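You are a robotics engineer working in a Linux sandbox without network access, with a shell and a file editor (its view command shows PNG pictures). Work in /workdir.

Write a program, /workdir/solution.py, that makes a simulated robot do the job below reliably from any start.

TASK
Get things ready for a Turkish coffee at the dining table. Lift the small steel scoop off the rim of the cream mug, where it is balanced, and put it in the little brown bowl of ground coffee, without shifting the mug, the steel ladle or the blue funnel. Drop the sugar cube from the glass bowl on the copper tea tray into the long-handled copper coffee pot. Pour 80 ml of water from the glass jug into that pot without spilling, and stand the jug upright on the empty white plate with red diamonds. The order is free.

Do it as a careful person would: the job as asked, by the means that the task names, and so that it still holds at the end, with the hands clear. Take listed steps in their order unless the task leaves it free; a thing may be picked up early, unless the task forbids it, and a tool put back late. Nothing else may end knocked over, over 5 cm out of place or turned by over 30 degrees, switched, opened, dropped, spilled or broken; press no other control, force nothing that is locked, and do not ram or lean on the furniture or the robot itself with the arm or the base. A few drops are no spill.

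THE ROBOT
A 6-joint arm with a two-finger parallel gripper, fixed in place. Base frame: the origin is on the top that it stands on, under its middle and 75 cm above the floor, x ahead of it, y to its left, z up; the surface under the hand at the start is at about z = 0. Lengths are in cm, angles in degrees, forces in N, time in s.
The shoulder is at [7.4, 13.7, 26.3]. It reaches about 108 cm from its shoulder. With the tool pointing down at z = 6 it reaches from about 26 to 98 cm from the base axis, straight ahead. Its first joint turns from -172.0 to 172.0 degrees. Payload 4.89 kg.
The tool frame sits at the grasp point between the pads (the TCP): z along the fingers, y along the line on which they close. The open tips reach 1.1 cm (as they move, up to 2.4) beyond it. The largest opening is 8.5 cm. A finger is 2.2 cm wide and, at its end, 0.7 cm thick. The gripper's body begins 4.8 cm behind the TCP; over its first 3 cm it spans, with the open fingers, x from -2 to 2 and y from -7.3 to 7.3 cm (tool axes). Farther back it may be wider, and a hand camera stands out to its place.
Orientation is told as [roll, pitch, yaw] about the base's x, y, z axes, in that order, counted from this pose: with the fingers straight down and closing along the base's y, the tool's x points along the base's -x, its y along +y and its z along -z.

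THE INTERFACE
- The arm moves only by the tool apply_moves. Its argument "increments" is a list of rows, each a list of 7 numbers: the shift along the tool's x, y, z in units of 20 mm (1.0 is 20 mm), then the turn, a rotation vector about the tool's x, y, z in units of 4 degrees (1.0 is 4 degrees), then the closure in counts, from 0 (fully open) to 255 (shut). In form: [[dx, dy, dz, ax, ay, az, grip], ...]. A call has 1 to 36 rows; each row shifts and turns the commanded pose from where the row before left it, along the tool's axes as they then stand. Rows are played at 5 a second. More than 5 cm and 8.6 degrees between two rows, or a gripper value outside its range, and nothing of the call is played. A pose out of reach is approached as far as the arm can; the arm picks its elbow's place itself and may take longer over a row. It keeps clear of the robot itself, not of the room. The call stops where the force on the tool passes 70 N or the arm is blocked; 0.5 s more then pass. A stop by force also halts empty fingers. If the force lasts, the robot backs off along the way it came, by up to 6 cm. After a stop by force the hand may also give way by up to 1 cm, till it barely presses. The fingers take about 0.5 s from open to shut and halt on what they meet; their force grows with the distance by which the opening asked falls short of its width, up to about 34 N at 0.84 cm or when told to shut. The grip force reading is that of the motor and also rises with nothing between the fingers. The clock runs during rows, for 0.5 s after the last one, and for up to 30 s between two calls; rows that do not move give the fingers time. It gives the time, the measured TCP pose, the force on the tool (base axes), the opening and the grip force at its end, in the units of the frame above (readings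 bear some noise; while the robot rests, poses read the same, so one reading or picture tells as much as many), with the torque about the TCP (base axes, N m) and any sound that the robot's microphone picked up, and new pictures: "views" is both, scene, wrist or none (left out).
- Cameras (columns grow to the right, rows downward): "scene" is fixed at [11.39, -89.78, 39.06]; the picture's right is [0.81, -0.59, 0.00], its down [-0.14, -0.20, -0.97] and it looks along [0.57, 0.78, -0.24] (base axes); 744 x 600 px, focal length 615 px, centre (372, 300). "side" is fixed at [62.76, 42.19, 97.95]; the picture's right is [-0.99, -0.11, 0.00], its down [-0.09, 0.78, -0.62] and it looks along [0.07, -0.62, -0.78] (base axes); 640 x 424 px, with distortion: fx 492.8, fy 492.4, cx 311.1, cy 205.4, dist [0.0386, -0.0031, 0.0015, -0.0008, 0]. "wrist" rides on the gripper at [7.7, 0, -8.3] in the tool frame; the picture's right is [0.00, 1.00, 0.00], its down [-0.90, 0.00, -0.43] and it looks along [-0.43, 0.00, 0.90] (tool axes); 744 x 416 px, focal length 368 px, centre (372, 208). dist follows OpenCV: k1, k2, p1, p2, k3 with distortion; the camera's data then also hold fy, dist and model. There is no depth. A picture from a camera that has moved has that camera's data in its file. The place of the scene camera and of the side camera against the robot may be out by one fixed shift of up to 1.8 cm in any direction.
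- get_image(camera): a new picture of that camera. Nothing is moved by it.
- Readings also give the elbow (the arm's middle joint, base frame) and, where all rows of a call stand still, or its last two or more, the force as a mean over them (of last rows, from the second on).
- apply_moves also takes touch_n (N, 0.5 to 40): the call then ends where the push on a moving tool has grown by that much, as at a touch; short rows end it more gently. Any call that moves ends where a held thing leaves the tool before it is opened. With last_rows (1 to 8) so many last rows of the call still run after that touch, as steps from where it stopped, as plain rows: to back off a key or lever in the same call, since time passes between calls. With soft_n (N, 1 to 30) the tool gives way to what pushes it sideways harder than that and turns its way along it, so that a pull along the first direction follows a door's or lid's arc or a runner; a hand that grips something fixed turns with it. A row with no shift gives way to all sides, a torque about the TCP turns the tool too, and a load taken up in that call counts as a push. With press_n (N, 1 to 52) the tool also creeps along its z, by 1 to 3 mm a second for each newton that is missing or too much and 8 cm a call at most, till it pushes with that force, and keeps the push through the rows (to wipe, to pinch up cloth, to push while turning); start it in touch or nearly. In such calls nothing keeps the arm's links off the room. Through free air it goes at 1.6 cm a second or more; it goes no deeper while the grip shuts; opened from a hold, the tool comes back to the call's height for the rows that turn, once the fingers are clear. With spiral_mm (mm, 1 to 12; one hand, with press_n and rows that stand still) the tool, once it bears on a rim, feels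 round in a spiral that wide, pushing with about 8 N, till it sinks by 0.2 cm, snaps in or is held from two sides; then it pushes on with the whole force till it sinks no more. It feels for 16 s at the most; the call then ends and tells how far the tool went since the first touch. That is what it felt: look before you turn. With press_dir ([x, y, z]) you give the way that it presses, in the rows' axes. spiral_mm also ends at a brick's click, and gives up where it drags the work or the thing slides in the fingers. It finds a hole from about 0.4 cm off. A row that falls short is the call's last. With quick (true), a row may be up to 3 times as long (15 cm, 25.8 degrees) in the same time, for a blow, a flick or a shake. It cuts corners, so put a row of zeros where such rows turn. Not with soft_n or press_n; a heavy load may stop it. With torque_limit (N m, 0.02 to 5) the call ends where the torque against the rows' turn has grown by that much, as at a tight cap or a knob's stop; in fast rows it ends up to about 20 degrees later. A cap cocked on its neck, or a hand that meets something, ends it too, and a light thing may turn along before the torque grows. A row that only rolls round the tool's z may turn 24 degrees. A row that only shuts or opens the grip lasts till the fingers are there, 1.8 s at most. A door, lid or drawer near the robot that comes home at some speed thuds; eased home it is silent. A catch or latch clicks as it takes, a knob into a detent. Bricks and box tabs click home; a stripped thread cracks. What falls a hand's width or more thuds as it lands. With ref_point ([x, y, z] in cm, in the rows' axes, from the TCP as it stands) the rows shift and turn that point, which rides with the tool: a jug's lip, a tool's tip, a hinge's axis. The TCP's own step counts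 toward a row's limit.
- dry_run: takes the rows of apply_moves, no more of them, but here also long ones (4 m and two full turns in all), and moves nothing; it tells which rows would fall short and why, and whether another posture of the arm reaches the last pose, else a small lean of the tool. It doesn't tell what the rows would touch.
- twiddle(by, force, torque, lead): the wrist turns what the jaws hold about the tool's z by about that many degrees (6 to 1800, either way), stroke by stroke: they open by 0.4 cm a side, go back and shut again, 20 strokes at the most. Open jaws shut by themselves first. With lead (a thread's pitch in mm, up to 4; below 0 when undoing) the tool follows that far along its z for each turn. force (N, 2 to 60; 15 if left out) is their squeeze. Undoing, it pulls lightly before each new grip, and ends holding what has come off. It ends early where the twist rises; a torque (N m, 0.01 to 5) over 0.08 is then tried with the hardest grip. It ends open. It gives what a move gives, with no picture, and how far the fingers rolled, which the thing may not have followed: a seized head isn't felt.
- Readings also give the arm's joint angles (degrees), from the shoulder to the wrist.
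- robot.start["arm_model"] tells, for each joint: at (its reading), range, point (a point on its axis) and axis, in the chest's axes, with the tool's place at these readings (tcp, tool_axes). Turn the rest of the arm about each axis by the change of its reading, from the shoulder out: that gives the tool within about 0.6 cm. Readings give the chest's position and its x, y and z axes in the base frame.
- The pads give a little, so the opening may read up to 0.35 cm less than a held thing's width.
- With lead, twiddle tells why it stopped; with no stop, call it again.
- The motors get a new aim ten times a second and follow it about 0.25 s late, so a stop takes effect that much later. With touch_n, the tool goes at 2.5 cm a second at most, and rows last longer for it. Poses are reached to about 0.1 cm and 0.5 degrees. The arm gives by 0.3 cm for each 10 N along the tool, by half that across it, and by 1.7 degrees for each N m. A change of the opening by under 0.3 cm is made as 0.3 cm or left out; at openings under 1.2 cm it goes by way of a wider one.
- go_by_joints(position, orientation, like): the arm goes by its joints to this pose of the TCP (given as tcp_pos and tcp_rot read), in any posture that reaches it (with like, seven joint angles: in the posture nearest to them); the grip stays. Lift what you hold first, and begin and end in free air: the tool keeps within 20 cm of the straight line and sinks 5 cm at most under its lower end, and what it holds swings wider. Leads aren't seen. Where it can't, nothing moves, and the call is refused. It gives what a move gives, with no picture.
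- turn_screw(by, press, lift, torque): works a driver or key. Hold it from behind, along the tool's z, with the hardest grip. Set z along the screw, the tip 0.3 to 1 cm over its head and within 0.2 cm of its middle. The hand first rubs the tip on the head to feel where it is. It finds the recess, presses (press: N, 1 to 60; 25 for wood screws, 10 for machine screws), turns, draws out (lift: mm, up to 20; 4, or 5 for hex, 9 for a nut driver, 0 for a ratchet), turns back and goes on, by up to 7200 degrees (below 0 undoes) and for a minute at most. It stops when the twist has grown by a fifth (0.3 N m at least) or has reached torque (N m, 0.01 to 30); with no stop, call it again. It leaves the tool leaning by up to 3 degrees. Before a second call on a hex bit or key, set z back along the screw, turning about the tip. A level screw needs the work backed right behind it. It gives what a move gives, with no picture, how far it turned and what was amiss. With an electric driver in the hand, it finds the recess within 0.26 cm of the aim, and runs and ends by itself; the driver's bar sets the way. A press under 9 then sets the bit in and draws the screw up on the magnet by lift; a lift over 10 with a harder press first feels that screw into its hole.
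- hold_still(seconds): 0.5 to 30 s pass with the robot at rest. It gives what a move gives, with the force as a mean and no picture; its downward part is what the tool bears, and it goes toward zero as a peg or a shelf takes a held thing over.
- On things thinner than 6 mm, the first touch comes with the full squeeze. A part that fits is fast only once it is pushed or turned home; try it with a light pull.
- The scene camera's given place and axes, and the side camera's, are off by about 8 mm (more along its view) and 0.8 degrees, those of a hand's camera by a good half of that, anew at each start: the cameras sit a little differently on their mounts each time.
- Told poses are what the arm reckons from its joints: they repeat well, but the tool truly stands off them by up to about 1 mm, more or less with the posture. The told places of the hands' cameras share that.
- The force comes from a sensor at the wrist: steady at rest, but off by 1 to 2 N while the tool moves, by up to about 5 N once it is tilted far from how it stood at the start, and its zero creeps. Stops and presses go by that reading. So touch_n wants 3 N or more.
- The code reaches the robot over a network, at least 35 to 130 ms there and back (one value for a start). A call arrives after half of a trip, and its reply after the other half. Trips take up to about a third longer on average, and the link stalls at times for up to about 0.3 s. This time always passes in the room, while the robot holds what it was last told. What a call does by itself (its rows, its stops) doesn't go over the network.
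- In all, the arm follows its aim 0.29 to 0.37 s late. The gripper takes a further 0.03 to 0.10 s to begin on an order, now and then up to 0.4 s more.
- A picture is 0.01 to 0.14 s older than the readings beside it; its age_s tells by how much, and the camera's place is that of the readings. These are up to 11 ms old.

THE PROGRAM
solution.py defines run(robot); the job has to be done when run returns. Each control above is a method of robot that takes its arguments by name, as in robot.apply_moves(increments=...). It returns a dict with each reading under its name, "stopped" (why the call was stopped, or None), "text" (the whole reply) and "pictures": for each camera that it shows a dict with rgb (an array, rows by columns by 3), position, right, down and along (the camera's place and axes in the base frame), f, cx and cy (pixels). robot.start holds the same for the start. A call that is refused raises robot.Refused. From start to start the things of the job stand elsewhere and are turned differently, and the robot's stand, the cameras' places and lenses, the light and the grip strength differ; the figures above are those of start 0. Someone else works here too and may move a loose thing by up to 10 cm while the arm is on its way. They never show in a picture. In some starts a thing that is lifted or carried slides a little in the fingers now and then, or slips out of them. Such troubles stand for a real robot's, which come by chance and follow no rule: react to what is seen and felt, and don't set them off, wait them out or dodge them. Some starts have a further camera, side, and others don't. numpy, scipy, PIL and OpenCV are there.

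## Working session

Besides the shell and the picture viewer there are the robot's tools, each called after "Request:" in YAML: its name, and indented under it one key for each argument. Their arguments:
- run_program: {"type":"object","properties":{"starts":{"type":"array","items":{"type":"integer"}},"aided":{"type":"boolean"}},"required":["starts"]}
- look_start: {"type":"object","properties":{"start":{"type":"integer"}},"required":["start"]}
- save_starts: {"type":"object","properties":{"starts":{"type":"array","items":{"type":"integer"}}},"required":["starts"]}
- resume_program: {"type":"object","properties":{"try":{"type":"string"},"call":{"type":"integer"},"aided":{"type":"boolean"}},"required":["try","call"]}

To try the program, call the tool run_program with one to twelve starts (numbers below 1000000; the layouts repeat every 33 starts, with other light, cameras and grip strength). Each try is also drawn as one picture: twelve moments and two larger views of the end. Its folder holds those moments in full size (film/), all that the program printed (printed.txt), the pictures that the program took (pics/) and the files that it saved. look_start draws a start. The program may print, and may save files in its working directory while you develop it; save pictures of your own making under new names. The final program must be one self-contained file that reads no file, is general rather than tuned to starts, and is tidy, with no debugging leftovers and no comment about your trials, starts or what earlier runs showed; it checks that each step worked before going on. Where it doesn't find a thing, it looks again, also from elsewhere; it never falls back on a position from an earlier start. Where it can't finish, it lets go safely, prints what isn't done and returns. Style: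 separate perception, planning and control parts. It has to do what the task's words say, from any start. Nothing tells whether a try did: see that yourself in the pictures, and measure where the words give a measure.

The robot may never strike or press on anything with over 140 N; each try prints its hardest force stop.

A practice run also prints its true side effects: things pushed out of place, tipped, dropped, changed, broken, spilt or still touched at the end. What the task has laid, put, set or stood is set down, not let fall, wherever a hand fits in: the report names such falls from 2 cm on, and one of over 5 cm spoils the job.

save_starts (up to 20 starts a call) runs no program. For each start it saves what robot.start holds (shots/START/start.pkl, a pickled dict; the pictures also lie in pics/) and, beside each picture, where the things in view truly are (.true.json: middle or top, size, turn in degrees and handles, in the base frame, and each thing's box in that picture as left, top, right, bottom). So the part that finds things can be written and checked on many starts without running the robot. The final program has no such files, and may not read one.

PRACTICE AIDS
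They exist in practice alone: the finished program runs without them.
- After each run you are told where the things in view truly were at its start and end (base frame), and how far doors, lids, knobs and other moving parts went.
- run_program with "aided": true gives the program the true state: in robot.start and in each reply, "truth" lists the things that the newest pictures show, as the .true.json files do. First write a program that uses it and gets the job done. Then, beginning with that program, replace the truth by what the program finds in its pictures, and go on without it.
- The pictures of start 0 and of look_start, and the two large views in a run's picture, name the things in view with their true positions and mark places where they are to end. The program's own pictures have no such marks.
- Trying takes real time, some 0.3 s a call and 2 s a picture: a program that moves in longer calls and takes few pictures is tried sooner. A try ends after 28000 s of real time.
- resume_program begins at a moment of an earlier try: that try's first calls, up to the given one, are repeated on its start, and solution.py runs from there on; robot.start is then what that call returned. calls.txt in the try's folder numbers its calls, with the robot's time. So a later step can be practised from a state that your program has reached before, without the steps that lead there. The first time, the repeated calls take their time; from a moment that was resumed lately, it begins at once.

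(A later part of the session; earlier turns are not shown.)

```bash
cd /workdir; cat src/70_job.py
```

```text
# ======================================================================================================================
# The job
# ======================================================================================================================

TRAVEL_HEIGHT = 26.0
SURVEYS = [(66, (27, 9, -9, -27, -45)), (54, (-70, -50, -32, -14, 4, 22, 40, 60))]      # radius, azimuths
# The height of what the camera aims at, and the camera's height over it.
CLOSE_LOOKS = {"jug": (15, 24), "pot": (7, 24), "scoop": (10, 22), "cube": (2, 24), "bowl": (2, 26), "plate": (2, 32),
               "tray": (2, 40)}
PEEK_SLANTS = {"pot": 31, "plate": 42}
ALL_SIDES = range(0, 360, 15)
MOVED_AT_MOST = 13.0
HELD_WIDTHS = {"jug": (0.39, 1.0), "cube": (1.35, 2.4), "scoop": (0.25, 1.4)}
RIM_WIDTH = 0.15            # a jug that has slid far hangs by its thin rim


class Scout:
    """Takes the hand's camera round the table and keeps the planner's places up to date."""

    def __init__(self, arm, planner):
        self.arm, self.planner, self.places = arm, planner, planner.places
        self.mount = upright(np.zeros(3))
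        self.overview, self.closeups = [], []

    def travel(self, goal):
        """Takes the arm to a posture or a tool pose."""
        posture = self.arm.kin.joints(goal) if isinstance(goal, Pose) else goal
        if posture is None:
            raise Trouble("a pose is out of reach")
        height, pace = (CARRY_HEIGHT, STEADY) if len(self.planner.load) else (TRAVEL_HEIGHT, BRISK)
        self.arm.move(self.planner.route(self.arm.posture, posture, height), pace)

    def view(self):
        return View(self.arm.picture(), self.mount)

    def look(self, name, near, aside=0.0, twist=0.0):
        """A view from above a thing's place, or from so far to its side."""
        low, high = CLOSE_LOOKS[name]
        target = at_height(near, low)
        eye = target + high * UP + aside * heading(bearing(near - self.arm.kin.base) + 90)
        like = self.arm.posture
        like[5] -= twist * np.sign(like[5])
        self.travel(self.planner.view(like, eye, target))
        return self.view()

    def survey(self, radius, azimuths):
        self.overview = []
        for azimuth in azimuths:
            posture = self.planner.survey(self.arm.posture, azimuth, radius)
            if posture is not None:
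                self.travel(posture)
                self.overview.append(self.view())

    def calibrate(self):
        """Surveys the table and finds the camera's true mount from that and from a few lower, rolled views."""
        self.survey(*SURVEYS[0])
        near = (self.candidates("bowl") + [np.array([65.0, 0, 0])])[0]
        views = [self.look("tray", near, aside, twist) for aside, twist in ((-8, 0), (8, 100), (0, 100))]
        self.mount = calibrate_mount(self.overview + views)

    def candidates(self, name):
        """Places where the newest survey makes a thing likely, the likeliest first."""
        found = sightings({"scoop": "mug", "cube": "tray"}.get(name, name), self.overview,
                          at_height(self.arm.kin.base, 0) + [55, 0, 0], 70, 0.25)
        return [foot for evidence, foot in found if evidence > max(0.15, 0.3 * found[0][0])]

    def leads(self, name):
        if name in self.places:
            yield self.places[name].p
        else:
            yield from self.candidates(name)
        for survey in SURVEYS:
            self.survey(*survey)
            yield from self.candidates(name)

    def inspect(self, name, near):
        """A thing's pose from close views about a lead, or None."""
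        on_plate = name == "jug" and "plate" in self.places and apart(near, self.places["plate"].p) < 4
        floor = PLATE_FLOOR if on_plate else 0
        near = at_height(near, floor)
        for _ in range(2):
            top = self.look(name, near)
            pose = locate(name, [top], near, MOVED_AT_MOST)
            if pose is None:
                return None
            off, near = apart(pose.p, near), at_height(pose.p, floor)
            if off < 4:
                break
        if name in ("plate", "tray", "bowl"):
            return pose
        self.closeups = [top] + [self.look(name, near, aside) for aside in ((10, -10) if name == "jug" else (10,))]
        return locate(name, self.closeups, near, 3)

    def find(self, name):
        """Looks for a thing where it was, and then all over the table."""
        for near in self.leads(name):
            pose = self.inspect(name, near)
            if pose is not None:
                self.places[name] = pose
                if name == "scoop" and on_mug(pose):
                    self.places["mug"] = pose.then(SCOOP_ON_MUG.inverse())
                return pose
        raise Trouble(f"the {name} is nowhere to be seen")

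    def peek(self, name, pinch, like, sides=ALL_SIDES):
        """With the jug in the hand, finds the pot or the plate anew. Gives the view that shows it."""
        radius, height = ROUND_THINGS[name][:2]
        last = self.places[name].p
        leads = [last] + [last + 8 * heading(angle) for angle in (0, 120, 240)]
        for _ in range(6):
            if not leads:
                break
            lead = leads.pop(0)
            self.travel(self.planner.peek(like, pinch, lead + height * UP, radius, PEEK_SLANTS[name], sides))
            view = self.view()
            free = past_jug(view, self.arm.pose.then(pinch.inverse()))
            pose = confirm(name, free, self.places[name]) or locate(name, [free], last, MOVED_AT_MOST)
            if pose is not None:
                self.places[name] = pose
                if apart(pose.p, lead) < 2:
                    return view
                leads.insert(0, pose.p)
        raise Trouble(f"the {name} can't be seen past the jug")


@dataclass
class Hold:
    """A thing in the fingers: where it came from, the tool in its frame as gripped, and its handle's angle there."""
    name: str
    origin: Pose
    gripped: Pose
    handle: float = 0.0
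    slide: float = 0.0
    lean: float = 0.0

    @property
    def pinch(self):
        """The tool in the thing's frame now."""
        return slid(self.slide, self.lean).inverse().then(self.gripped)

    @property
    def balls(self):
        shape = {"jug": jug_balls(self.handle), "cube": CUBE_BALLS, "scoop": SCOOP_BALLS}[self.name]
        return moved(shape, self.pinch.inverse())


class Job:
    ATTEMPTS = 7

    def __init__(self, robot):
        kinematics = Kinematics(robot.start)
        self.places = {}
        self.arm = Arm(robot, kinematics)
        self.planner = Planner(kinematics, self.places)
        self.scout = Scout(self.arm, self.planner)
        self.hold = None
        self.spout = None
        self.empty_pot = None       # a view of the pot before the first water, and its place then
        self.last_pulse = None      # the tilts of a pour that has yet to be measured
        self.water = 0.0

    def run(self):
        steps = [("look round the table", self.look_round), ("pour the water into the pot", self.pour_water),
                 ("stand the jug on the plate", self.stand_jug), ("drop the sugar cube into the pot", self.drop_cube),
                 ("put the scoop into the bowl", self.put_scoop)]
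        undone = [f"{name} ({trouble})" for name, step in steps if (trouble := self.attempt(step))]
        print("Not done: " + "; ".join(undone) if undone else f"All done, with {self.water:.0f} ml in the pot.")

    def attempt(self, step):
        """Tries a step a few times. Gives the last trouble if it never works."""
        for _ in range(self.ATTEMPTS):
            try:
                return step()
            except Exception as trouble:    # whatever it is, the hand has to let go safely
                last = str(trouble) if isinstance(trouble, Trouble) else repr(trouble)
                print(f"Trouble: {last}")
                self.let_go()
        return last

    # What the steps share

    def holding(self):
        return self.arm.width > (RIM_WIDTH if self.hold.name == "jug" else HELD_WIDTHS[self.hold.name][0])

    def view(self):
        """A view past what is in the hand."""
        view = self.scout.view()
        return self.follow_jug(view) if self.hold and self.hold.name == "jug" else view

    def sight(self, name, tool):
        """Goes to a tool pose near a thing. Tells whether the thing is still there, and refines its place."""
        self.scout.travel(tool)
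        pose = confirm(name, self.view(), self.places[name])
        self.places[name] = pose or self.places[name]
        return pose is not None

    def reach(self, name, pinch, away):
        """Brings the open hand that far away from its pinch on a thing. Gives the tool's pose for the pinch."""
        if not self.sight(name, self.places[name].then(pinch).shifted(away)):
            raise Trouble(f"the {name} is no longer where it was")
        return self.places[name].then(pinch)

    def shut_on(self, hold, opening):
        self.arm.grip(opening)
        least, most = HELD_WIDTHS[hold.name]
        if not least < self.arm.width < most:
            raise Trouble(f"the fingers missed the {hold.name}")
        self.hold, self.planner.load, self.arm.widths = hold, hold.balls, (least, most)
        del self.places[hold.name]

    def carry(self, name, plan, height):
        """Brings the held thing this high over the pose that the plan gives in another thing's frame."""
        for _ in range(3):
            rest = plan()
            if self.sight(name, self.places[name].then(rest).then(self.hold.pinch).shifted(height * UP)):
                return self.places[name].then(rest)
            if self.hold.name == "jug":
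                self.scout.peek(name, self.hold.pinch, self.arm.posture)
            else:
                self.scout.find(name)
        raise Trouble(f"the {name} is no longer where it was")

    def set_down(self, pose):
        """Lowers the held thing to about this pose. Tells whether it came to rest."""
        doubt, force = (1.2 + 0.25 * self.hold.slide, 4.5) if self.hold.name == "jug" else (0.9, 1.8)
        return self.arm.lower(pose.then(self.hold.pinch), doubt, force)

    def release(self, opening, rise):
        """Opens the fingers a little and draws them up and away."""
        self.hold, self.planner.load, self.arm.widths = None, NO_BALLS, ANY_WIDTH
        self.arm.grip(max(opening, self.arm.opening))
        self.arm.straight(self.arm.pose.shifted(rise * UP), GENTLE)
        self.arm.grip(OPEN)

    def put_back(self):
        """Sets the held thing down where it came from or, if the arm can't get there, on what is under it."""
        hold = self.hold
        if hold.name == "jug" and self.arm.width < HELD_WIDTHS["jug"][0]:
            hold.slide, hold.lean = max(hold.slide, 4.3), 9.0
            self.planner.load = hold.balls
        self.arm.widths = (self.arm.width / 2, OPEN)
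        with suppress(Trouble):
            self.view()
        with suppress(Trouble):
            self.arm.straight(self.arm.pose.shifted(hold.slide * UP))
            self.scout.travel(hold.origin.then(hold.pinch).shifted(JUG_LIFT * UP))
            self.view()
        if apart(self.arm.pose.p, hold.origin.then(hold.pinch).p) > 2 or not self.set_down(hold.origin):
            self.arm.feel(Pose(at_height(self.arm.pose.p, 2), self.arm.pose.R), 6)

    def let_go(self):
        """Puts back what is still in the fingers and takes the hand up."""
        hold = self.hold
        if hold:
            if self.holding() and self.arm.pose.p[2] > hold.origin.then(hold.gripped).p[2] + 0.5:
                with suppress(Trouble):
                    self.put_back()
            left = self.arm.pose.then(hold.pinch.inverse())
            self.places[hold.name] = upright(at_height(left.p, 0), left.yaw + hold.handle)
        with suppress(Trouble):
            self.release(3.2, max(0.0, 21 - self.arm.pose.p[2]))

    def look_round(self):
        self.scout.calibrate()
        for name in ("mill", "bowl", "tray"):
            found = self.scout.candidates(name)
            if found:
                self.places[name] = upright(found[0])
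        for name in ("scoop", "pot", "plate"):
            self.scout.find(name)

    # The jug

    def take_jug(self, to_pour):
        for name in ("pot", "plate") if to_pour else ("plate",):
            if name not in self.places:
                self.scout.find(name)
        place = self.scout.find("jug")
        if to_pour and self.spout is None:
            level = jug_level(self.scout.closeups[1:], place)
            if level is None:
                raise Trouble("the water in the jug can't be seen")
            self.spout = Spout(level)
        pinch, handle = self.planner.jug_grasp(to_pour)
        from_handle = upright(np.zeros(3), -handle)
        self.arm.opening = 3.5
        tool = self.reach("jug", from_handle.then(pinch), JUG_LIFT * UP)
        self.arm.straight(tool.shifted(JUG_LIFT * UP))
        if self.arm.feel(tool, 6):
            raise Trouble("the fingers met something on their way into the jug")
        self.shut_on(Hold("jug", self.places["jug"].then(from_handle), pinch, handle), SHUT)
        self.arm.straight(tool.shifted(JUG_LIFT * UP), GENTLE)

    def follow_jug(self, view):
        """Keeps track of the jug's slides in the fingers. Gives the view without the jug."""
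        hold, tool = self.hold, self.arm.pose
        seen = jug_slide(view, tool.then(hold.gripped.inverse()), hold.slide - 0.6)
        if seen is None:
            raise Trouble("the jug isn't in the fingers as it should be")
        if seen[0] > hold.slide + 0.35:
            hold.slide, hold.lean = seen
            self.planner.load = hold.balls
        return past_jug(view, tool.then(hold.pinch.inverse()))

    def pour_water(self):
        self.take_jug(to_pour=True)
        for _ in range(5):
            course = self.planner.pour_course(self.hold.pinch, self.hold.handle)[1]
            if course is None:
                raise Trouble("there is no room to tilt the jug over the pot")
            self.gauge_pot(self.arm.kin.joints(self.pouring(course, 0)))
            wanted = WATER_WANTED - self.water
            if wanted < 3.5:
                return
            self.check_slide()
            self.tip(course, self.spout.pulse(wanted if wanted < 45 else 0.62 * wanted))
        raise Trouble("too little water has reached the pot")

    def check_slide(self):
        if self.hold.slide > 1.15:
            raise Trouble("the jug has slid too far in the fingers to pour from it")

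    def gauge_pot(self, like):
        """Finds the pot past the jug, always from the same side, and measures the water in it."""
        if self.empty_pot is None:
            view = self.scout.peek("pot", self.hold.pinch, like)
            self.empty_pot = view, self.places["pot"]
        else:
            earlier, place = self.empty_pot
            view = self.scout.peek("pot", self.hold.pinch, like, [bearing(place.p - earlier.pose.p)])
            water = max(self.water, pot_water(view, self.places["pot"], earlier, place) or 0)
            if self.last_pulse is not None:
                self.spout.learn(self.last_pulse, water - self.water)
            self.water, self.last_pulse = water, None
        self.follow_jug(view)

    def pouring(self, course, tilt):
        return pouring(self.places["pot"].p, course, tilt).then(self.hold.pinch)

    def tip(self, course, tilts):
        """Tilts the jug over the pot up to the first of these tilts, goes through them row by row, and rights it."""
        if tilts.max() > POUR_TILTS[-1]:
            raise Trouble("the jug would have to be tilted too far")
        self.scout.travel(self.pouring(course, 0))
        try:
            self.arm.move(lambda t: self.pouring(course, tilts[0] * t), STEADY)
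            self.view()
            self.check_slide()
            self.last_pulse = tilts
            self.arm.move_rows([self.pouring(course, tilt) for tilt in tilts[1:]])
        finally:
            tilt = np.degrees(np.arccos(np.clip(self.arm.pose.then(self.hold.pinch.inverse()).R[2, 2], -1, 1)))
            self.arm.move(lambda t: self.pouring(course, tilt * (1 - t)), STEADY)

    def stand_jug(self):
        if self.hold is None:
            self.take_jug(to_pour=False)
        hold = self.hold
        jug = self.carry("plate", lambda: self.planner.cheapest([self.planner.standing(hold.pinch, hold.handle)],
                                                                "the plate"), JUG_LIFT)
        if not self.set_down(jug):
            raise Trouble("the jug doesn't come to rest on the plate")
        self.places["jug"] = jug.then(upright(np.zeros(3), hold.handle))
        self.release(3.5, JUG_LIFT)
        if locate("jug", [self.scout.look("jug", jug.p)], jug.p, 2.5) is None:
            raise Trouble("the jug doesn't stand in the middle of the plate")

    # The sugar cube

    def sweetened(self):
        pot = self.scout.find("pot")
        return cube_in_pot(self.scout.closeups[0], pot)

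    def drop_cube(self):
        if self.sweetened():
            return
        self.scout.find("tray")
        self.places.setdefault("cube", self.places["tray"])
        self.scout.find("cube")
        pinch = self.planner.cube_grasp(self.arm.posture)
        self.arm.opening = 2.9
        tool = self.reach("cube", pinch, 7 * UP)
        self.arm.straight(tool.shifted(2 * UP))
        if not self.arm.feel(tool.shifted(-1 * UP), 4) or self.arm.pose.p[2] > tool.p[2] + 0.7:
            raise Trouble("the fingers didn't reach the floor beside the cube")
        self.arm.straight(self.arm.pose.shifted(0.2 * UP), GENTLE)
        cube = self.places["cube"]
        self.shut_on(Hold("cube", cube, cube.inverse().then(self.arm.pose)), 1.2)
        self.arm.straight(self.arm.pose.shifted(11 * UP))
        pinch = self.hold.pinch
        tool = self.carry("pot", lambda: self.planner.cube_drop(self.arm.posture, pinch), 8).then(pinch)
        self.arm.straight(tool.shifted(3 * UP))
        if self.arm.feel(tool, 4):
            raise Trouble("the fingers met the pot")
        self.release(2.3, 8)
        if not self.sweetened():
            raise Trouble("the sugar cube isn't seen in the pot")

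    # The scoop

    def put_scoop(self):
        self.scout.find("bowl")
        self.scout.find("scoop")
        pinch = self.planner.scoop_grasp()
        back = -self.places["scoop"].then(pinch).R[:, 2]
        self.arm.opening = 3.0
        tool = self.reach("scoop", pinch, 8 * back)
        self.arm.straight(tool.shifted(3 * back))
        if self.arm.feel(tool, 4):
            raise Trouble("the fingers met something beside the scoop")
        self.shut_on(Hold("scoop", self.places["scoop"], pinch), SHUT)
        self.arm.straight(tool.shifted(3 * UP), GENTLE)
        self.arm.straight(self.arm.pose.shifted(4 * back))
        scoop = self.carry("bowl", lambda: self.planner.scoop_rest(self.arm.posture, pinch), 2.5)
        if not self.set_down(scoop):
            raise Trouble("the scoop doesn't come to rest in the bowl")
        self.release(2.5, 9)
        if not scoop_in_bowl(self.scout.look("bowl", self.places["bowl"].p), scoop, self.places["bowl"]):
            raise Trouble("the scoop doesn't lie in the bowl")


def run(robot):
    Job(robot).run()
```

```bash
cd /workdir; cat src/50_plan.py src/60_arm.py
```

```text
# Balls (x, y, z, radius) in the tool frame that cover the gripper's body and the camera, and the shut fingers.
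HAND_BALLS = np.array([(0, 0, -9, 4.5), (0, 0, -13, 4.5), (0, 4.5, -6.5, 2.8), (0, -4.5, -6.5, 2.8),
                       (8, 2, -9.5, 3), (8, -2, -9.5, 3), (0, 0, -2, 2.5), (0, 0, 0.9, 1.5)], float)
FINGER_POINTS = np.array([(1.2, side * y, z) for side in (1, -1)
                          for y, z in ((1.2, 2.4), (2, 0), (3.5, -2), (5, -3.5))])
CUBE_BALLS = np.array([(0, 0, -0.5, 1.2)])
SCOOP_BALLS = np.array([(SCOOP_CUP, 0, 0, SCOOP_CUP_RIM), (0, 0, 0, 1), (SCOOP_END, 0, 0, 1)])
NO_BALLS = np.empty((0, 4))
CARRY_HEIGHT = 13.0     # what stands on the table is lower than this
JUG_LIFT = 8.0          # takes the fingers out of the jug
LIP_AHEAD = 0.3         # the stream falls ahead of the lip, the last drips behind it
POUR_TILTS = (0, 12, 25, 37, 50, 60, 67, 74, 80)
# Where in the picture, from its middle, a target may be brought, each with a cost.
AIMS = ((0, (0, -35)), (40, (-110, -50)), (40, (110, -50)))
AIMS_PAST_LOAD = ((0, (-160, -40)), (0, (160, -40)))


def between(a, b):
    """The straight way from pose a to pose b, as a function of 0..1."""
    swing = np.radians(turn_between(a.R, b.R))
    return lambda t: Pose(a.p + (b.p - a.p) * t, a.R @ cv2.Rodrigues(swing * t)[0])


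def moved(balls, pose):
    return np.column_stack([pose.world(balls[:, :3]), balls[:, 3]])


def jug_balls(handle):
    """Points on the jug, in its own frame, with the handle at this angle."""
    wall = [np.column_stack([r * heading(np.arange(0, 360, 20.0)) + z * UP, np.zeros(18)]) for r, z in JUG_PROFILE]
    return np.vstack(wall + [[*(r * heading(handle) + z * UP), 0.7] for r, z in JUG_HANDLE])


def posts_of(name, place):
    """Upright cylinders (x, y, radius, top) that cover a thing."""
    along = {"jug": [(0, 5.5, JUG_HEIGHT), (7, 1.2, 15), (9.5, 1.2, 15)],
             "pot": [(0, POT_BELLY, 4), (0, POT_RIM, POT_HEIGHT)] + [(d, 1.3, 8.4 + 0.15 * d) for d in range(5, 16, 2)],
             "mug": [(-6.5, 1.7, MUG_HEIGHT), (0, 4.8, 11.5), (5.5, 1.2, 11), (7.3, 1.2, 11)],
             "bowl": [(0, BOWL_RIM, BOWL_HEIGHT)], "plate": [(0, PLATE_RIM, PLATE_HEIGHT)],
             "tray": [(0, TRAY_RIM, TEA_GLASS_HEIGHT)], "mill": [(0, 9.5, 21.5)]}.get(name, [])
    return np.array([[*(place.p + d * heading(place.yaw))[:2], r, top] for d, r, top in along]).reshape(-1, 4)


def pouring(pot, course, tilt):
    """The jug's pose (x toward the fingers), tilted toward this compass angle with its lip over the pot."""
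    R = turn(heading(course + 90), tilt) @ turn(UP, course + 180)
    under_lip = np.max((JUG_PROFILE - JUG_PROFILE[-1]) @ [np.sin(np.radians(tilt)), -np.cos(np.radians(tilt))])
    foot = np.interp(tilt, [20, 52], [CARRY_HEIGHT, 4.5])
    over_rim = (POT_RIM + LIP_AHEAD) / np.tan(np.radians(max(tilt, 45))) + 1.1
    lip = at_height(pot + LIP_AHEAD * heading(course), max(POT_HEIGHT + over_rim, foot + under_lip))
    return Pose(lip - R @ [-JUG_RIM, 0, JUG_HEIGHT], R)


class Planner:
    """Chooses postures and ways that keep the arm, the hand and its load clear of the things on the table."""

    def __init__(self, kinematics, places):
        self.kin = kinematics
        self.places = places
        self.load = NO_BALLS

    def balls(self, q):
        return np.vstack([self.kin.arm_balls(q), moved(np.vstack([HAND_BALLS, self.load]), self.kin.pose(q))])

    def gap(self, balls, ignore=()):
        """The least distance of the balls from the table and the known things."""
        posts = np.vstack([[0, 0, 1e3, 0]] + [posts_of(*item) for item in self.places.items() if item[0] not in ignore])
        beside = np.linalg.norm(balls[:, None, :2] - posts[:, :2], axis=2) - posts[:, 2]
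        above = balls[:, 2:3] - posts[:, 3]
        gaps = np.where((beside > 0) & (above > 0), np.hypot(beside, above), np.maximum(beside, above))
        return float(np.min(gaps - balls[:, 3:]))

    def gap_to_self(self, q, load):
        """The least distance of the hand and a load from the robot's trunk."""
        hand, trunk = moved(np.vstack([HAND_BALLS, load]), self.kin.pose(q)), self.kin.trunk_balls(q)
        return float(np.min(np.linalg.norm(hand[:, None, :3] - trunk[:, :3], axis=2) - hand[:, 3:] - trunk[:, 3]))

    def room(self, q):
        return min(self.gap(self.balls(q)), self.gap_to_self(q, self.load))

    def route(self, start, end, height):
        """A way between two postures that arches up to this height over the table, as a function of 0..1."""
        def posture(t, lift):
            q = start + (end - start) * t
            unfold = ramp(q[2], 90, 150)
            return q - lift * np.sqrt(max(np.sin(np.pi * t), 0)) * np.array([0, 1, unfold, 1 + unfold, 0, 0])

        def lowest(balls):
            return np.min(balls[:, 2] - balls[:, 3])

        ends = [(self.kin.pose(q).p, self.balls(q)) for q in (start, end)]
        margin = min(3.0, self.room(start) - 0.3, self.room(end) - 0.3)

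        def clear(q, slope):
            at = self.kin.pose(q).p
            floor = min([height] + [lowest(balls) + slope * apart(p, at) for p, balls in ends]) - 1.0
            return lowest(self.balls(q)) > floor and self.room(q) > margin

        for slope in (1.0, 0.3):
            for lift in range(0, 41, 2):
                if all(clear(posture(t, lift), slope) for t in eased(24)):
                    return lambda t: self.kin.pose(posture(t, lift))
        raise Trouble("there is no free way for the arm")

    def view(self, like, eye, target):
        """The posture nearest to a given one with the camera at the eye, or as near as it gets, and on the target."""
        inward = unit(at_height(self.kin.base - eye, 0))
        for nearer, higher in product(range(0, 25, 4), (0, 4, 8)):
            posture = self.view_from(like, eye + nearer * inward + higher * UP, target)
            if posture is not None:
                return posture
        raise Trouble("there is no place to look from")

    def view_from(self, like, eye, target):
        options = []
        for extra, pixel in AIMS_PAST_LOAD if len(self.load) else AIMS:
            aim = tool_axes([*pixel, 368.0], np.array([0, 1.0, 0]))
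            for roll in range(0, 360, 15):
                camera = Pose(eye, tool_axes(target - eye, heading(roll) + 1e-3 * UP) @ aim.T)
                q = self.kin.joints(camera.then(CAMERA_IN_TOOL.inverse()))
                if q is not None:
                    options.append((extra + 3 * max(0, 35 - q[2]) + np.abs(q - like).max(), q))
        return next((q for _, q in sorted(options, key=lambda o: o[0]) if self.room(q) > 3), None)

    def survey(self, like, azimuth, radius):
        """The posture for a view straight down from high above, with the picture's long side pointing outward."""
        eye = at_height(self.kin.base, 66) + radius * heading(azimuth)
        postures = [self.kin.joints(Pose(eye, tool_axes(-UP, heading(azimuth + side))).then(CAMERA_IN_TOOL.inverse()))
                    for side in (90, -90)]
        return min((q for q in postures if q is not None), key=lambda q: np.abs(q - like).max(), default=None)

    def peek(self, like, pinch, target, radius, slant, sides):
        """The posture nearest to a given one that shows a round thing past the upright jug in the hand.

        The camera looks at this slant, toward one of the compass angles given as sides.
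        """
        camera, options = pinch.then(CAMERA_IN_TOOL), []
        hand = CAMERA_IN_TOOL.local(np.vstack([self.load[:, :3], FINGER_POINTS]))
        depth = (CARRY_HEIGHT + camera.p[2] - target[2]) / np.cos(np.radians(slant))
        for azimuth in range(0, 360, 10):
            ray = turn(heading(azimuth + 90), -slant) @ -UP
            x, y, z = ray @ camera.R
            free = min(np.arccos(np.max(hand @ [x, y, z] / np.linalg.norm(hand, axis=1))),
                       0.79 - abs(np.arctan2(x, z)), 0.51 - abs(np.arctan2(y, z))) - radius / depth
            for side in sides if free > -0.1 else ():
                R = turn(UP, side - azimuth)
                q = self.kin.joints(Pose(target - R @ (depth * ray + camera.p), R).then(pinch))
                if q is not None:
                    options.append((np.abs(q - like).max() + 3 * max(0, 30 - q[2]) + 1000 * max(0, 0.1 - free), q))
        posture = next((q for _, q in sorted(options, key=lambda o: o[0]) if self.room(q) > 1.5), None)
        if posture is None:
            raise Trouble("there is no place to look from with the jug in the hand")
        return posture

    def strain(self, poses, ignore=(), load=NO_BALLS):
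        """A cost for passing through these tool poses: it grows near things, the table and the joints' limits."""
        postures = [self.kin.joints(pose) for pose in poses]
        if any(q is None for q in postures) or np.abs(np.diff(postures, axis=0)).max(initial=0) > 60:
            return np.inf
        arm = np.vstack([self.kin.arm_balls(q) for q in postures])
        arm_gap = self.gap(arm)
        hand_gap = self.gap(np.vstack([moved(HAND_BALLS[:6], pose) for pose in poses]), ignore)
        hand_gap = min([hand_gap] + [self.gap_to_self(q, load) for q in postures])
        if min(arm_gap, hand_gap) < 1.0:
            return np.inf
        slack = np.minimum(postures - self.kin.limits[:, 0], self.kin.limits[:, 1] - postures).min(axis=0)
        return (max(0, 6 - arm_gap) ** 2 + max(0, 4 - hand_gap) ** 2 + max(0, 15 - np.min(arm[:, 2] - arm[:, 3]))
                + 0.2 * np.maximum(0, 15 - slack).sum())

    def pour_course(self, pinch, handle):
        """Cost and compass angle of the best way to tilt the jug over the pot; pinch is the tool in the jug's frame."""
        pot, shape, best = self.places["pot"].p, jug_balls(handle), (np.inf, None)
        for course in np.arange(0, 360, 5.0):
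            jugs = [pouring(pot, course, tilt) for tilt in POUR_TILTS]
            cost = self.strain([jug.then(pinch) for jug in jugs], ["jug"], moved(shape, pinch.inverse()))
            if cost < best[0]:
                swept = np.vstack([moved(shape, jug) for jug in jugs])
                gap = self.gap(swept, ["jug", "pot"])
                if gap > 1.2 and self.gap(swept, ["jug"]) > 0.9:
                    best = min(best, (cost + max(0, 4 - gap) ** 2, course), key=lambda b: b[0])
        return best

    def standing(self, pinch, handle):
        """Cost and pose, in the plate's frame, for the best way to stand the jug there."""
        plate, shape, options = self.places["plate"], jug_balls(handle), []
        for short in (0, 0.5, 1.0):
            for yaw in range(0, 360, 10):
                jug = upright(plate.p + PLATE_FLOOR * UP + short * unit(at_height(self.kin.base - plate.p, 0)), yaw)
                tool = jug.then(pinch)
                cost = self.strain([tool, tool.shifted(JUG_LIFT * UP)], ["jug"], moved(shape, pinch.inverse()))
                if np.isfinite(cost):
                    gap = self.gap(moved(shape, jug.shifted(4 * UP)), ["jug", "plate"])
                    cost += 10 * short + max(0, 4 - gap) ** 2 if gap > 0.5 else np.inf
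                options.append((cost, plate.inverse().then(jug)))
            if np.isfinite([cost for cost, _ in options]).any():
                break
        return min(options, key=lambda o: o[0])

    def jug_grasp(self, to_pour):
        """The tool in the jug's frame and its handle's angle there, for a deep pinch on a flat of the wall.

        The pinch is chosen so that it also serves for pouring and for standing the jug on the plate. The handle is
        kept on the side away from the camera, and the hand pitches only as far as the rim stays in the picture.
        """
        place, best = self.places["jug"], (np.inf, None)
        for pitch, side in product((0, 7, -7, 13), (1, -1)):
            R = turn([0, 1, 0], -1) @ turn([side, 0, 0], pitch) @ tool_axes(-UP, np.array([side, 0, 0.0]))
            pinch = Pose(JUG_PINCH - 0.5 * (UP + R[:, 2]), R)
            for extra, handle in ((0, -54 * side), (1, -90 * side), (6, -126 * side)):
                tool = upright(place.p, place.yaw - handle).then(pinch)
                cost = extra + 1.5 * abs(pitch) + self.strain([tool, tool.shifted(JUG_LIFT * UP)], ["jug"])
                if cost < best[0]:
                    cost += self.standing(pinch, handle)[0]
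                if cost < best[0] and to_pour:
                    cost += self.pour_course(pinch, handle)[0]
                if cost < best[0]:
                    best = cost, (pinch, handle)
        return self.cheapest([best], "the jug")

    def cheapest(self, options, what):
        """The choice with the least cost of (cost, choice) pairs."""
        cost, choice = min(options, key=lambda option: option[0])
        if not np.isfinite(cost):
            raise Trouble(f"{what} is out of reach")
        return choice

    def detour(self, like, pose):
        return np.abs(self.kin.joints(pose, strict=False) - like).max() / 20

    def cube_grasp(self, like):
        """The tool in the cube's frame, with the camera turned away from the tea glasses."""
        cube, options = self.places["cube"], []
        away = bearing(cube.p - self.places["tray"].p)
        for yaw in (0, 90, 180, 270):
            pinch = Pose(1.6 * UP, tool_axes(-UP, heading(yaw)))
            tool = cube.then(pinch)
            cost = self.strain([tool, tool.shifted(10 * UP)], ["tray"]) + abs(wrap(tool.yaw - away)) / 20
            options.append((cost + self.detour(like, tool), pinch))
        return self.cheapest(options, "the sugar cube")

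    def cube_drop(self, like, pinch):
        """The cube in the pot's frame, just inside its mouth."""
        options = []
        for yaw in range(0, 360, 15):
            cube = upright((POT_HEIGHT - 0.9) * UP, yaw)
            tool = self.places["pot"].then(cube).then(pinch)
            options.append((self.strain([tool, tool.shifted(8 * UP)]) + self.detour(like, tool), cube))
        return self.cheapest(options, "the pot")

    def scoop_grasp(self):
        """The tool in the scoop's frame, for a pinch on its handle that leans no more than the reach needs.

        The pinch lies outside the mug's rim or, on the table, where the handle stands clear of it.
        """
        scoop, options = self.places["scoop"], []
        at = scoop.world([4.7, 0, -0.25] if on_mug(scoop) else [-0.3, 0, -0.1])
        along, across = heading(scoop.yaw), heading(scoop.yaw + 90)
        for roll in range(-36, 37, 3):
            for pitch in range(-30, 31, 10):
                R = turn(along, roll) @ turn(across, pitch) @ tool_axes(-UP, across)
                tool = Pose(at - 1.6 * R[:, 2], R)
                cost = self.strain([tool.shifted(-8 * R[:, 2]), tool, tool.shifted(3 * UP)], ["mug"])
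                options.append((cost + abs(roll) / 2 + abs(pitch) / 3, scoop.inverse().then(tool)))
        return self.cheapest(options, "the scoop")

    def scoop_rest(self, like, pinch):
        """The scoop in the bowl's frame: its cup on the coffee, a little past the middle, its handle over the rim.

        The handle is kept from pointing at the mug, whose wide tray may reach close to the bowl.
        """
        bowl, options = self.places["bowl"], []
        to_mug = bearing(self.places.get("mug", bowl).p - bowl.p)
        for yaw in range(0, 360, 15):
            R = turn(UP, yaw) @ turn([0, 1, 0], -12)
            rest = Pose(BOWL_HEIGHT * UP - 1.15 * heading(yaw) - R @ [SCOOP_CUP, 0, 0], R)
            tool = bowl.then(rest).then(pinch)
            cost = self.strain([tool, tool.shifted(8 * UP)], ["bowl"]) + self.detour(like, tool)
            room = self.gap(moved(HAND_BALLS[6:], tool) * [1, 1, 0, 1] + [0, 0, 5, 0], ["bowl"])
            options.append((cost + max(0, 2.5 - room) ** 2 + 25 * ramp(abs(wrap(yaw - to_mug)), 100, 40), rest))
        return self.cheapest(options, "the bowl")


class Spout:
    """Tells how much a brisk tilt of the jug pours, and learns from what it did pour.

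    Water runs over the lip as over a weir, once the tilt passes an onset that rises as the jug empties. Slow water
    clings to the wall and spills, so the jug is tipped quickly, held briefly and tipped back.
    """
    ML_PER_DEGREE, FLOW, LAG = 24.3, 0.054, 0.12

    def __init__(self, level):
        self.onset = 64.6 - 3.4 * (level - 7.3)

    def outflow(self, tilts, onset):
        """What a sequence of tilts, one a row, pours."""
        poured, tilt, tick = 0.0, tilts[0], 0.02
        for aim in np.interp(np.arange(0, len(tilts) + 2, 0.1), np.arange(len(tilts)), tilts):
            tilt += (aim - tilt) * tick / self.LAG
            poured += tick * self.FLOW * max(0.0, self.ML_PER_DEGREE * (tilt - onset) - poured) ** 1.5
        return poured

    def pulse(self, amount):
        """The tilts, one a row, that pour this amount."""
        held = int(np.clip(amount / 8, 1, 7))

        def tilts(peak):
            return peak - np.array([11, 9.5, 6, 2] + [0] * held + [2.5, 7, 11.5, 14])

        peak = brentq(lambda peak: self.outflow(tilts(peak), self.onset) - amount, self.onset, self.onset + 10)
        return tilts(peak)

    def learn(self, tilts, poured):
        """Takes note of what a pulse has poured."""
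        onset = brentq(lambda onset: self.outflow(tilts, onset) - max(poured, 0.5), tilts.max() - 20, tilts.max())
        self.onset = onset + poured / self.ML_PER_DEGREE


# ======================================================================================================================
# Control
# ======================================================================================================================

BRISK, STEADY, GENTLE, FEELING = (4.5, 8.0), (3.0, 6.0), (1.5, 4.0), (0.6, 2.0)     # cm and degrees a row
OPEN, SHUT = 8.5, 0.0
ANY_WIDTH = (-1.0, 10.0)


def paced(way, pace):
    """Stretches of poses along a way, each from rest to rest and short enough for one call."""
    marks = eased(40)
    poses = [way(0.0)] + [way(t) for t in marks]
    rows = np.cumsum([0] + [max(np.linalg.norm(b.p - a.p) / pace[0], np.linalg.norm(turn_between(a.R, b.R)) / pace[1],
                                1e-6) for a, b in zip(poses, poses[1:])])
    count = int(rows[-1] / 22) + 1
    shares = eased(int(rows[-1] / count * np.pi / 2) + 1)
    return [[way(t) for t in np.interp((k + shares) / count * rows[-1], rows, np.r_[0, marks])] for k in range(count)]


class Arm:
    """Turns poses into the robot's calls and keeps its newest readings."""

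    def __init__(self, robot, kinematics):
        self.robot, self.kin = robot, kinematics
        self.reading = robot.start
        self.opening = OPEN
        self.widths = ANY_WIDTH     # between which the load is held as it should be

    @property
    def pose(self):
        return Pose(np.array(self.reading["tcp_pos"], float),
                    Rotation.from_euler("xyz", self.reading["tcp_rot"], degrees=True).as_matrix() @ TOOL_DOWN)

    @property
    def posture(self):
        return self.kin.joints(self.pose, strict=False)

    @property
    def width(self):
        return self.reading["gripper_width"]

    def play(self, poses, **options):
        """One call through these poses. Tells why it stopped short, or None."""
        counts = float(np.interp(self.opening, [0, 3.47, 4.16, 8.5], [255, 150, 130, 0]))
        rows = [[*(a.local(b.p) / 2).tolist(), *(turn_between(a.R, b.R) / 4).tolist(), counts]
                for a, b in zip([self.pose] + poses, poses)]
        try:
            self.reading = self.robot.apply_moves(increments=rows, views="none", **options)
        except self.robot.Refused as refusal:
            raise Trouble(f"a move was refused: {refusal}") from refusal
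        if not self.widths[0] < self.width < self.widths[1]:
            raise Trouble("the load has slipped in the fingers or out of them")
        if not self.reading["stopped"] and np.linalg.norm(self.pose.p - poses[-1].p) > 1.5:
            return "the arm fell short of its aim"
        return self.reading["stopped"]

    def move_rows(self, poses):
        stop = self.play(poses)
        if stop:
            raise Trouble(stop)

    def move(self, way, pace):
        for poses in paced(way, pace):
            self.move_rows(poses)

    def straight(self, pose, pace=STEADY):
        self.move(between(self.pose, pose), pace)

    def feel(self, pose, force):
        """Goes straight toward the pose till it meets this force. Tells whether it did."""
        return any(self.play(poses, touch_n=force) for poses in paced(between(self.pose, pose), FEELING))

    def lower(self, pose, doubt, force):
        """Goes down to the pose in small steps, within a doubt of its height, till the load rests with this force."""
        self.straight(pose.shifted(doubt * UP), GENTLE)
        hanging = self.lift()
        for height in np.arange(doubt - 0.25, -doubt, -0.25):
            if self.play([pose.shifted(height * UP)]) or self.reading["contact_force"][2] - hanging > force:
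                return True
        return False

    def grip(self, opening):
        self.opening = opening
        self.play([self.pose] * 3)

    def lift(self):
        """The mean upward force on the tool over a short rest."""
        self.reading = self.robot.hold_still(seconds=0.5)
        return self.reading["mean force"][2]

    def picture(self):
        return dict(self.robot.get_image(camera="wrist")["pictures"]["wrist"], opening=self.width)
```

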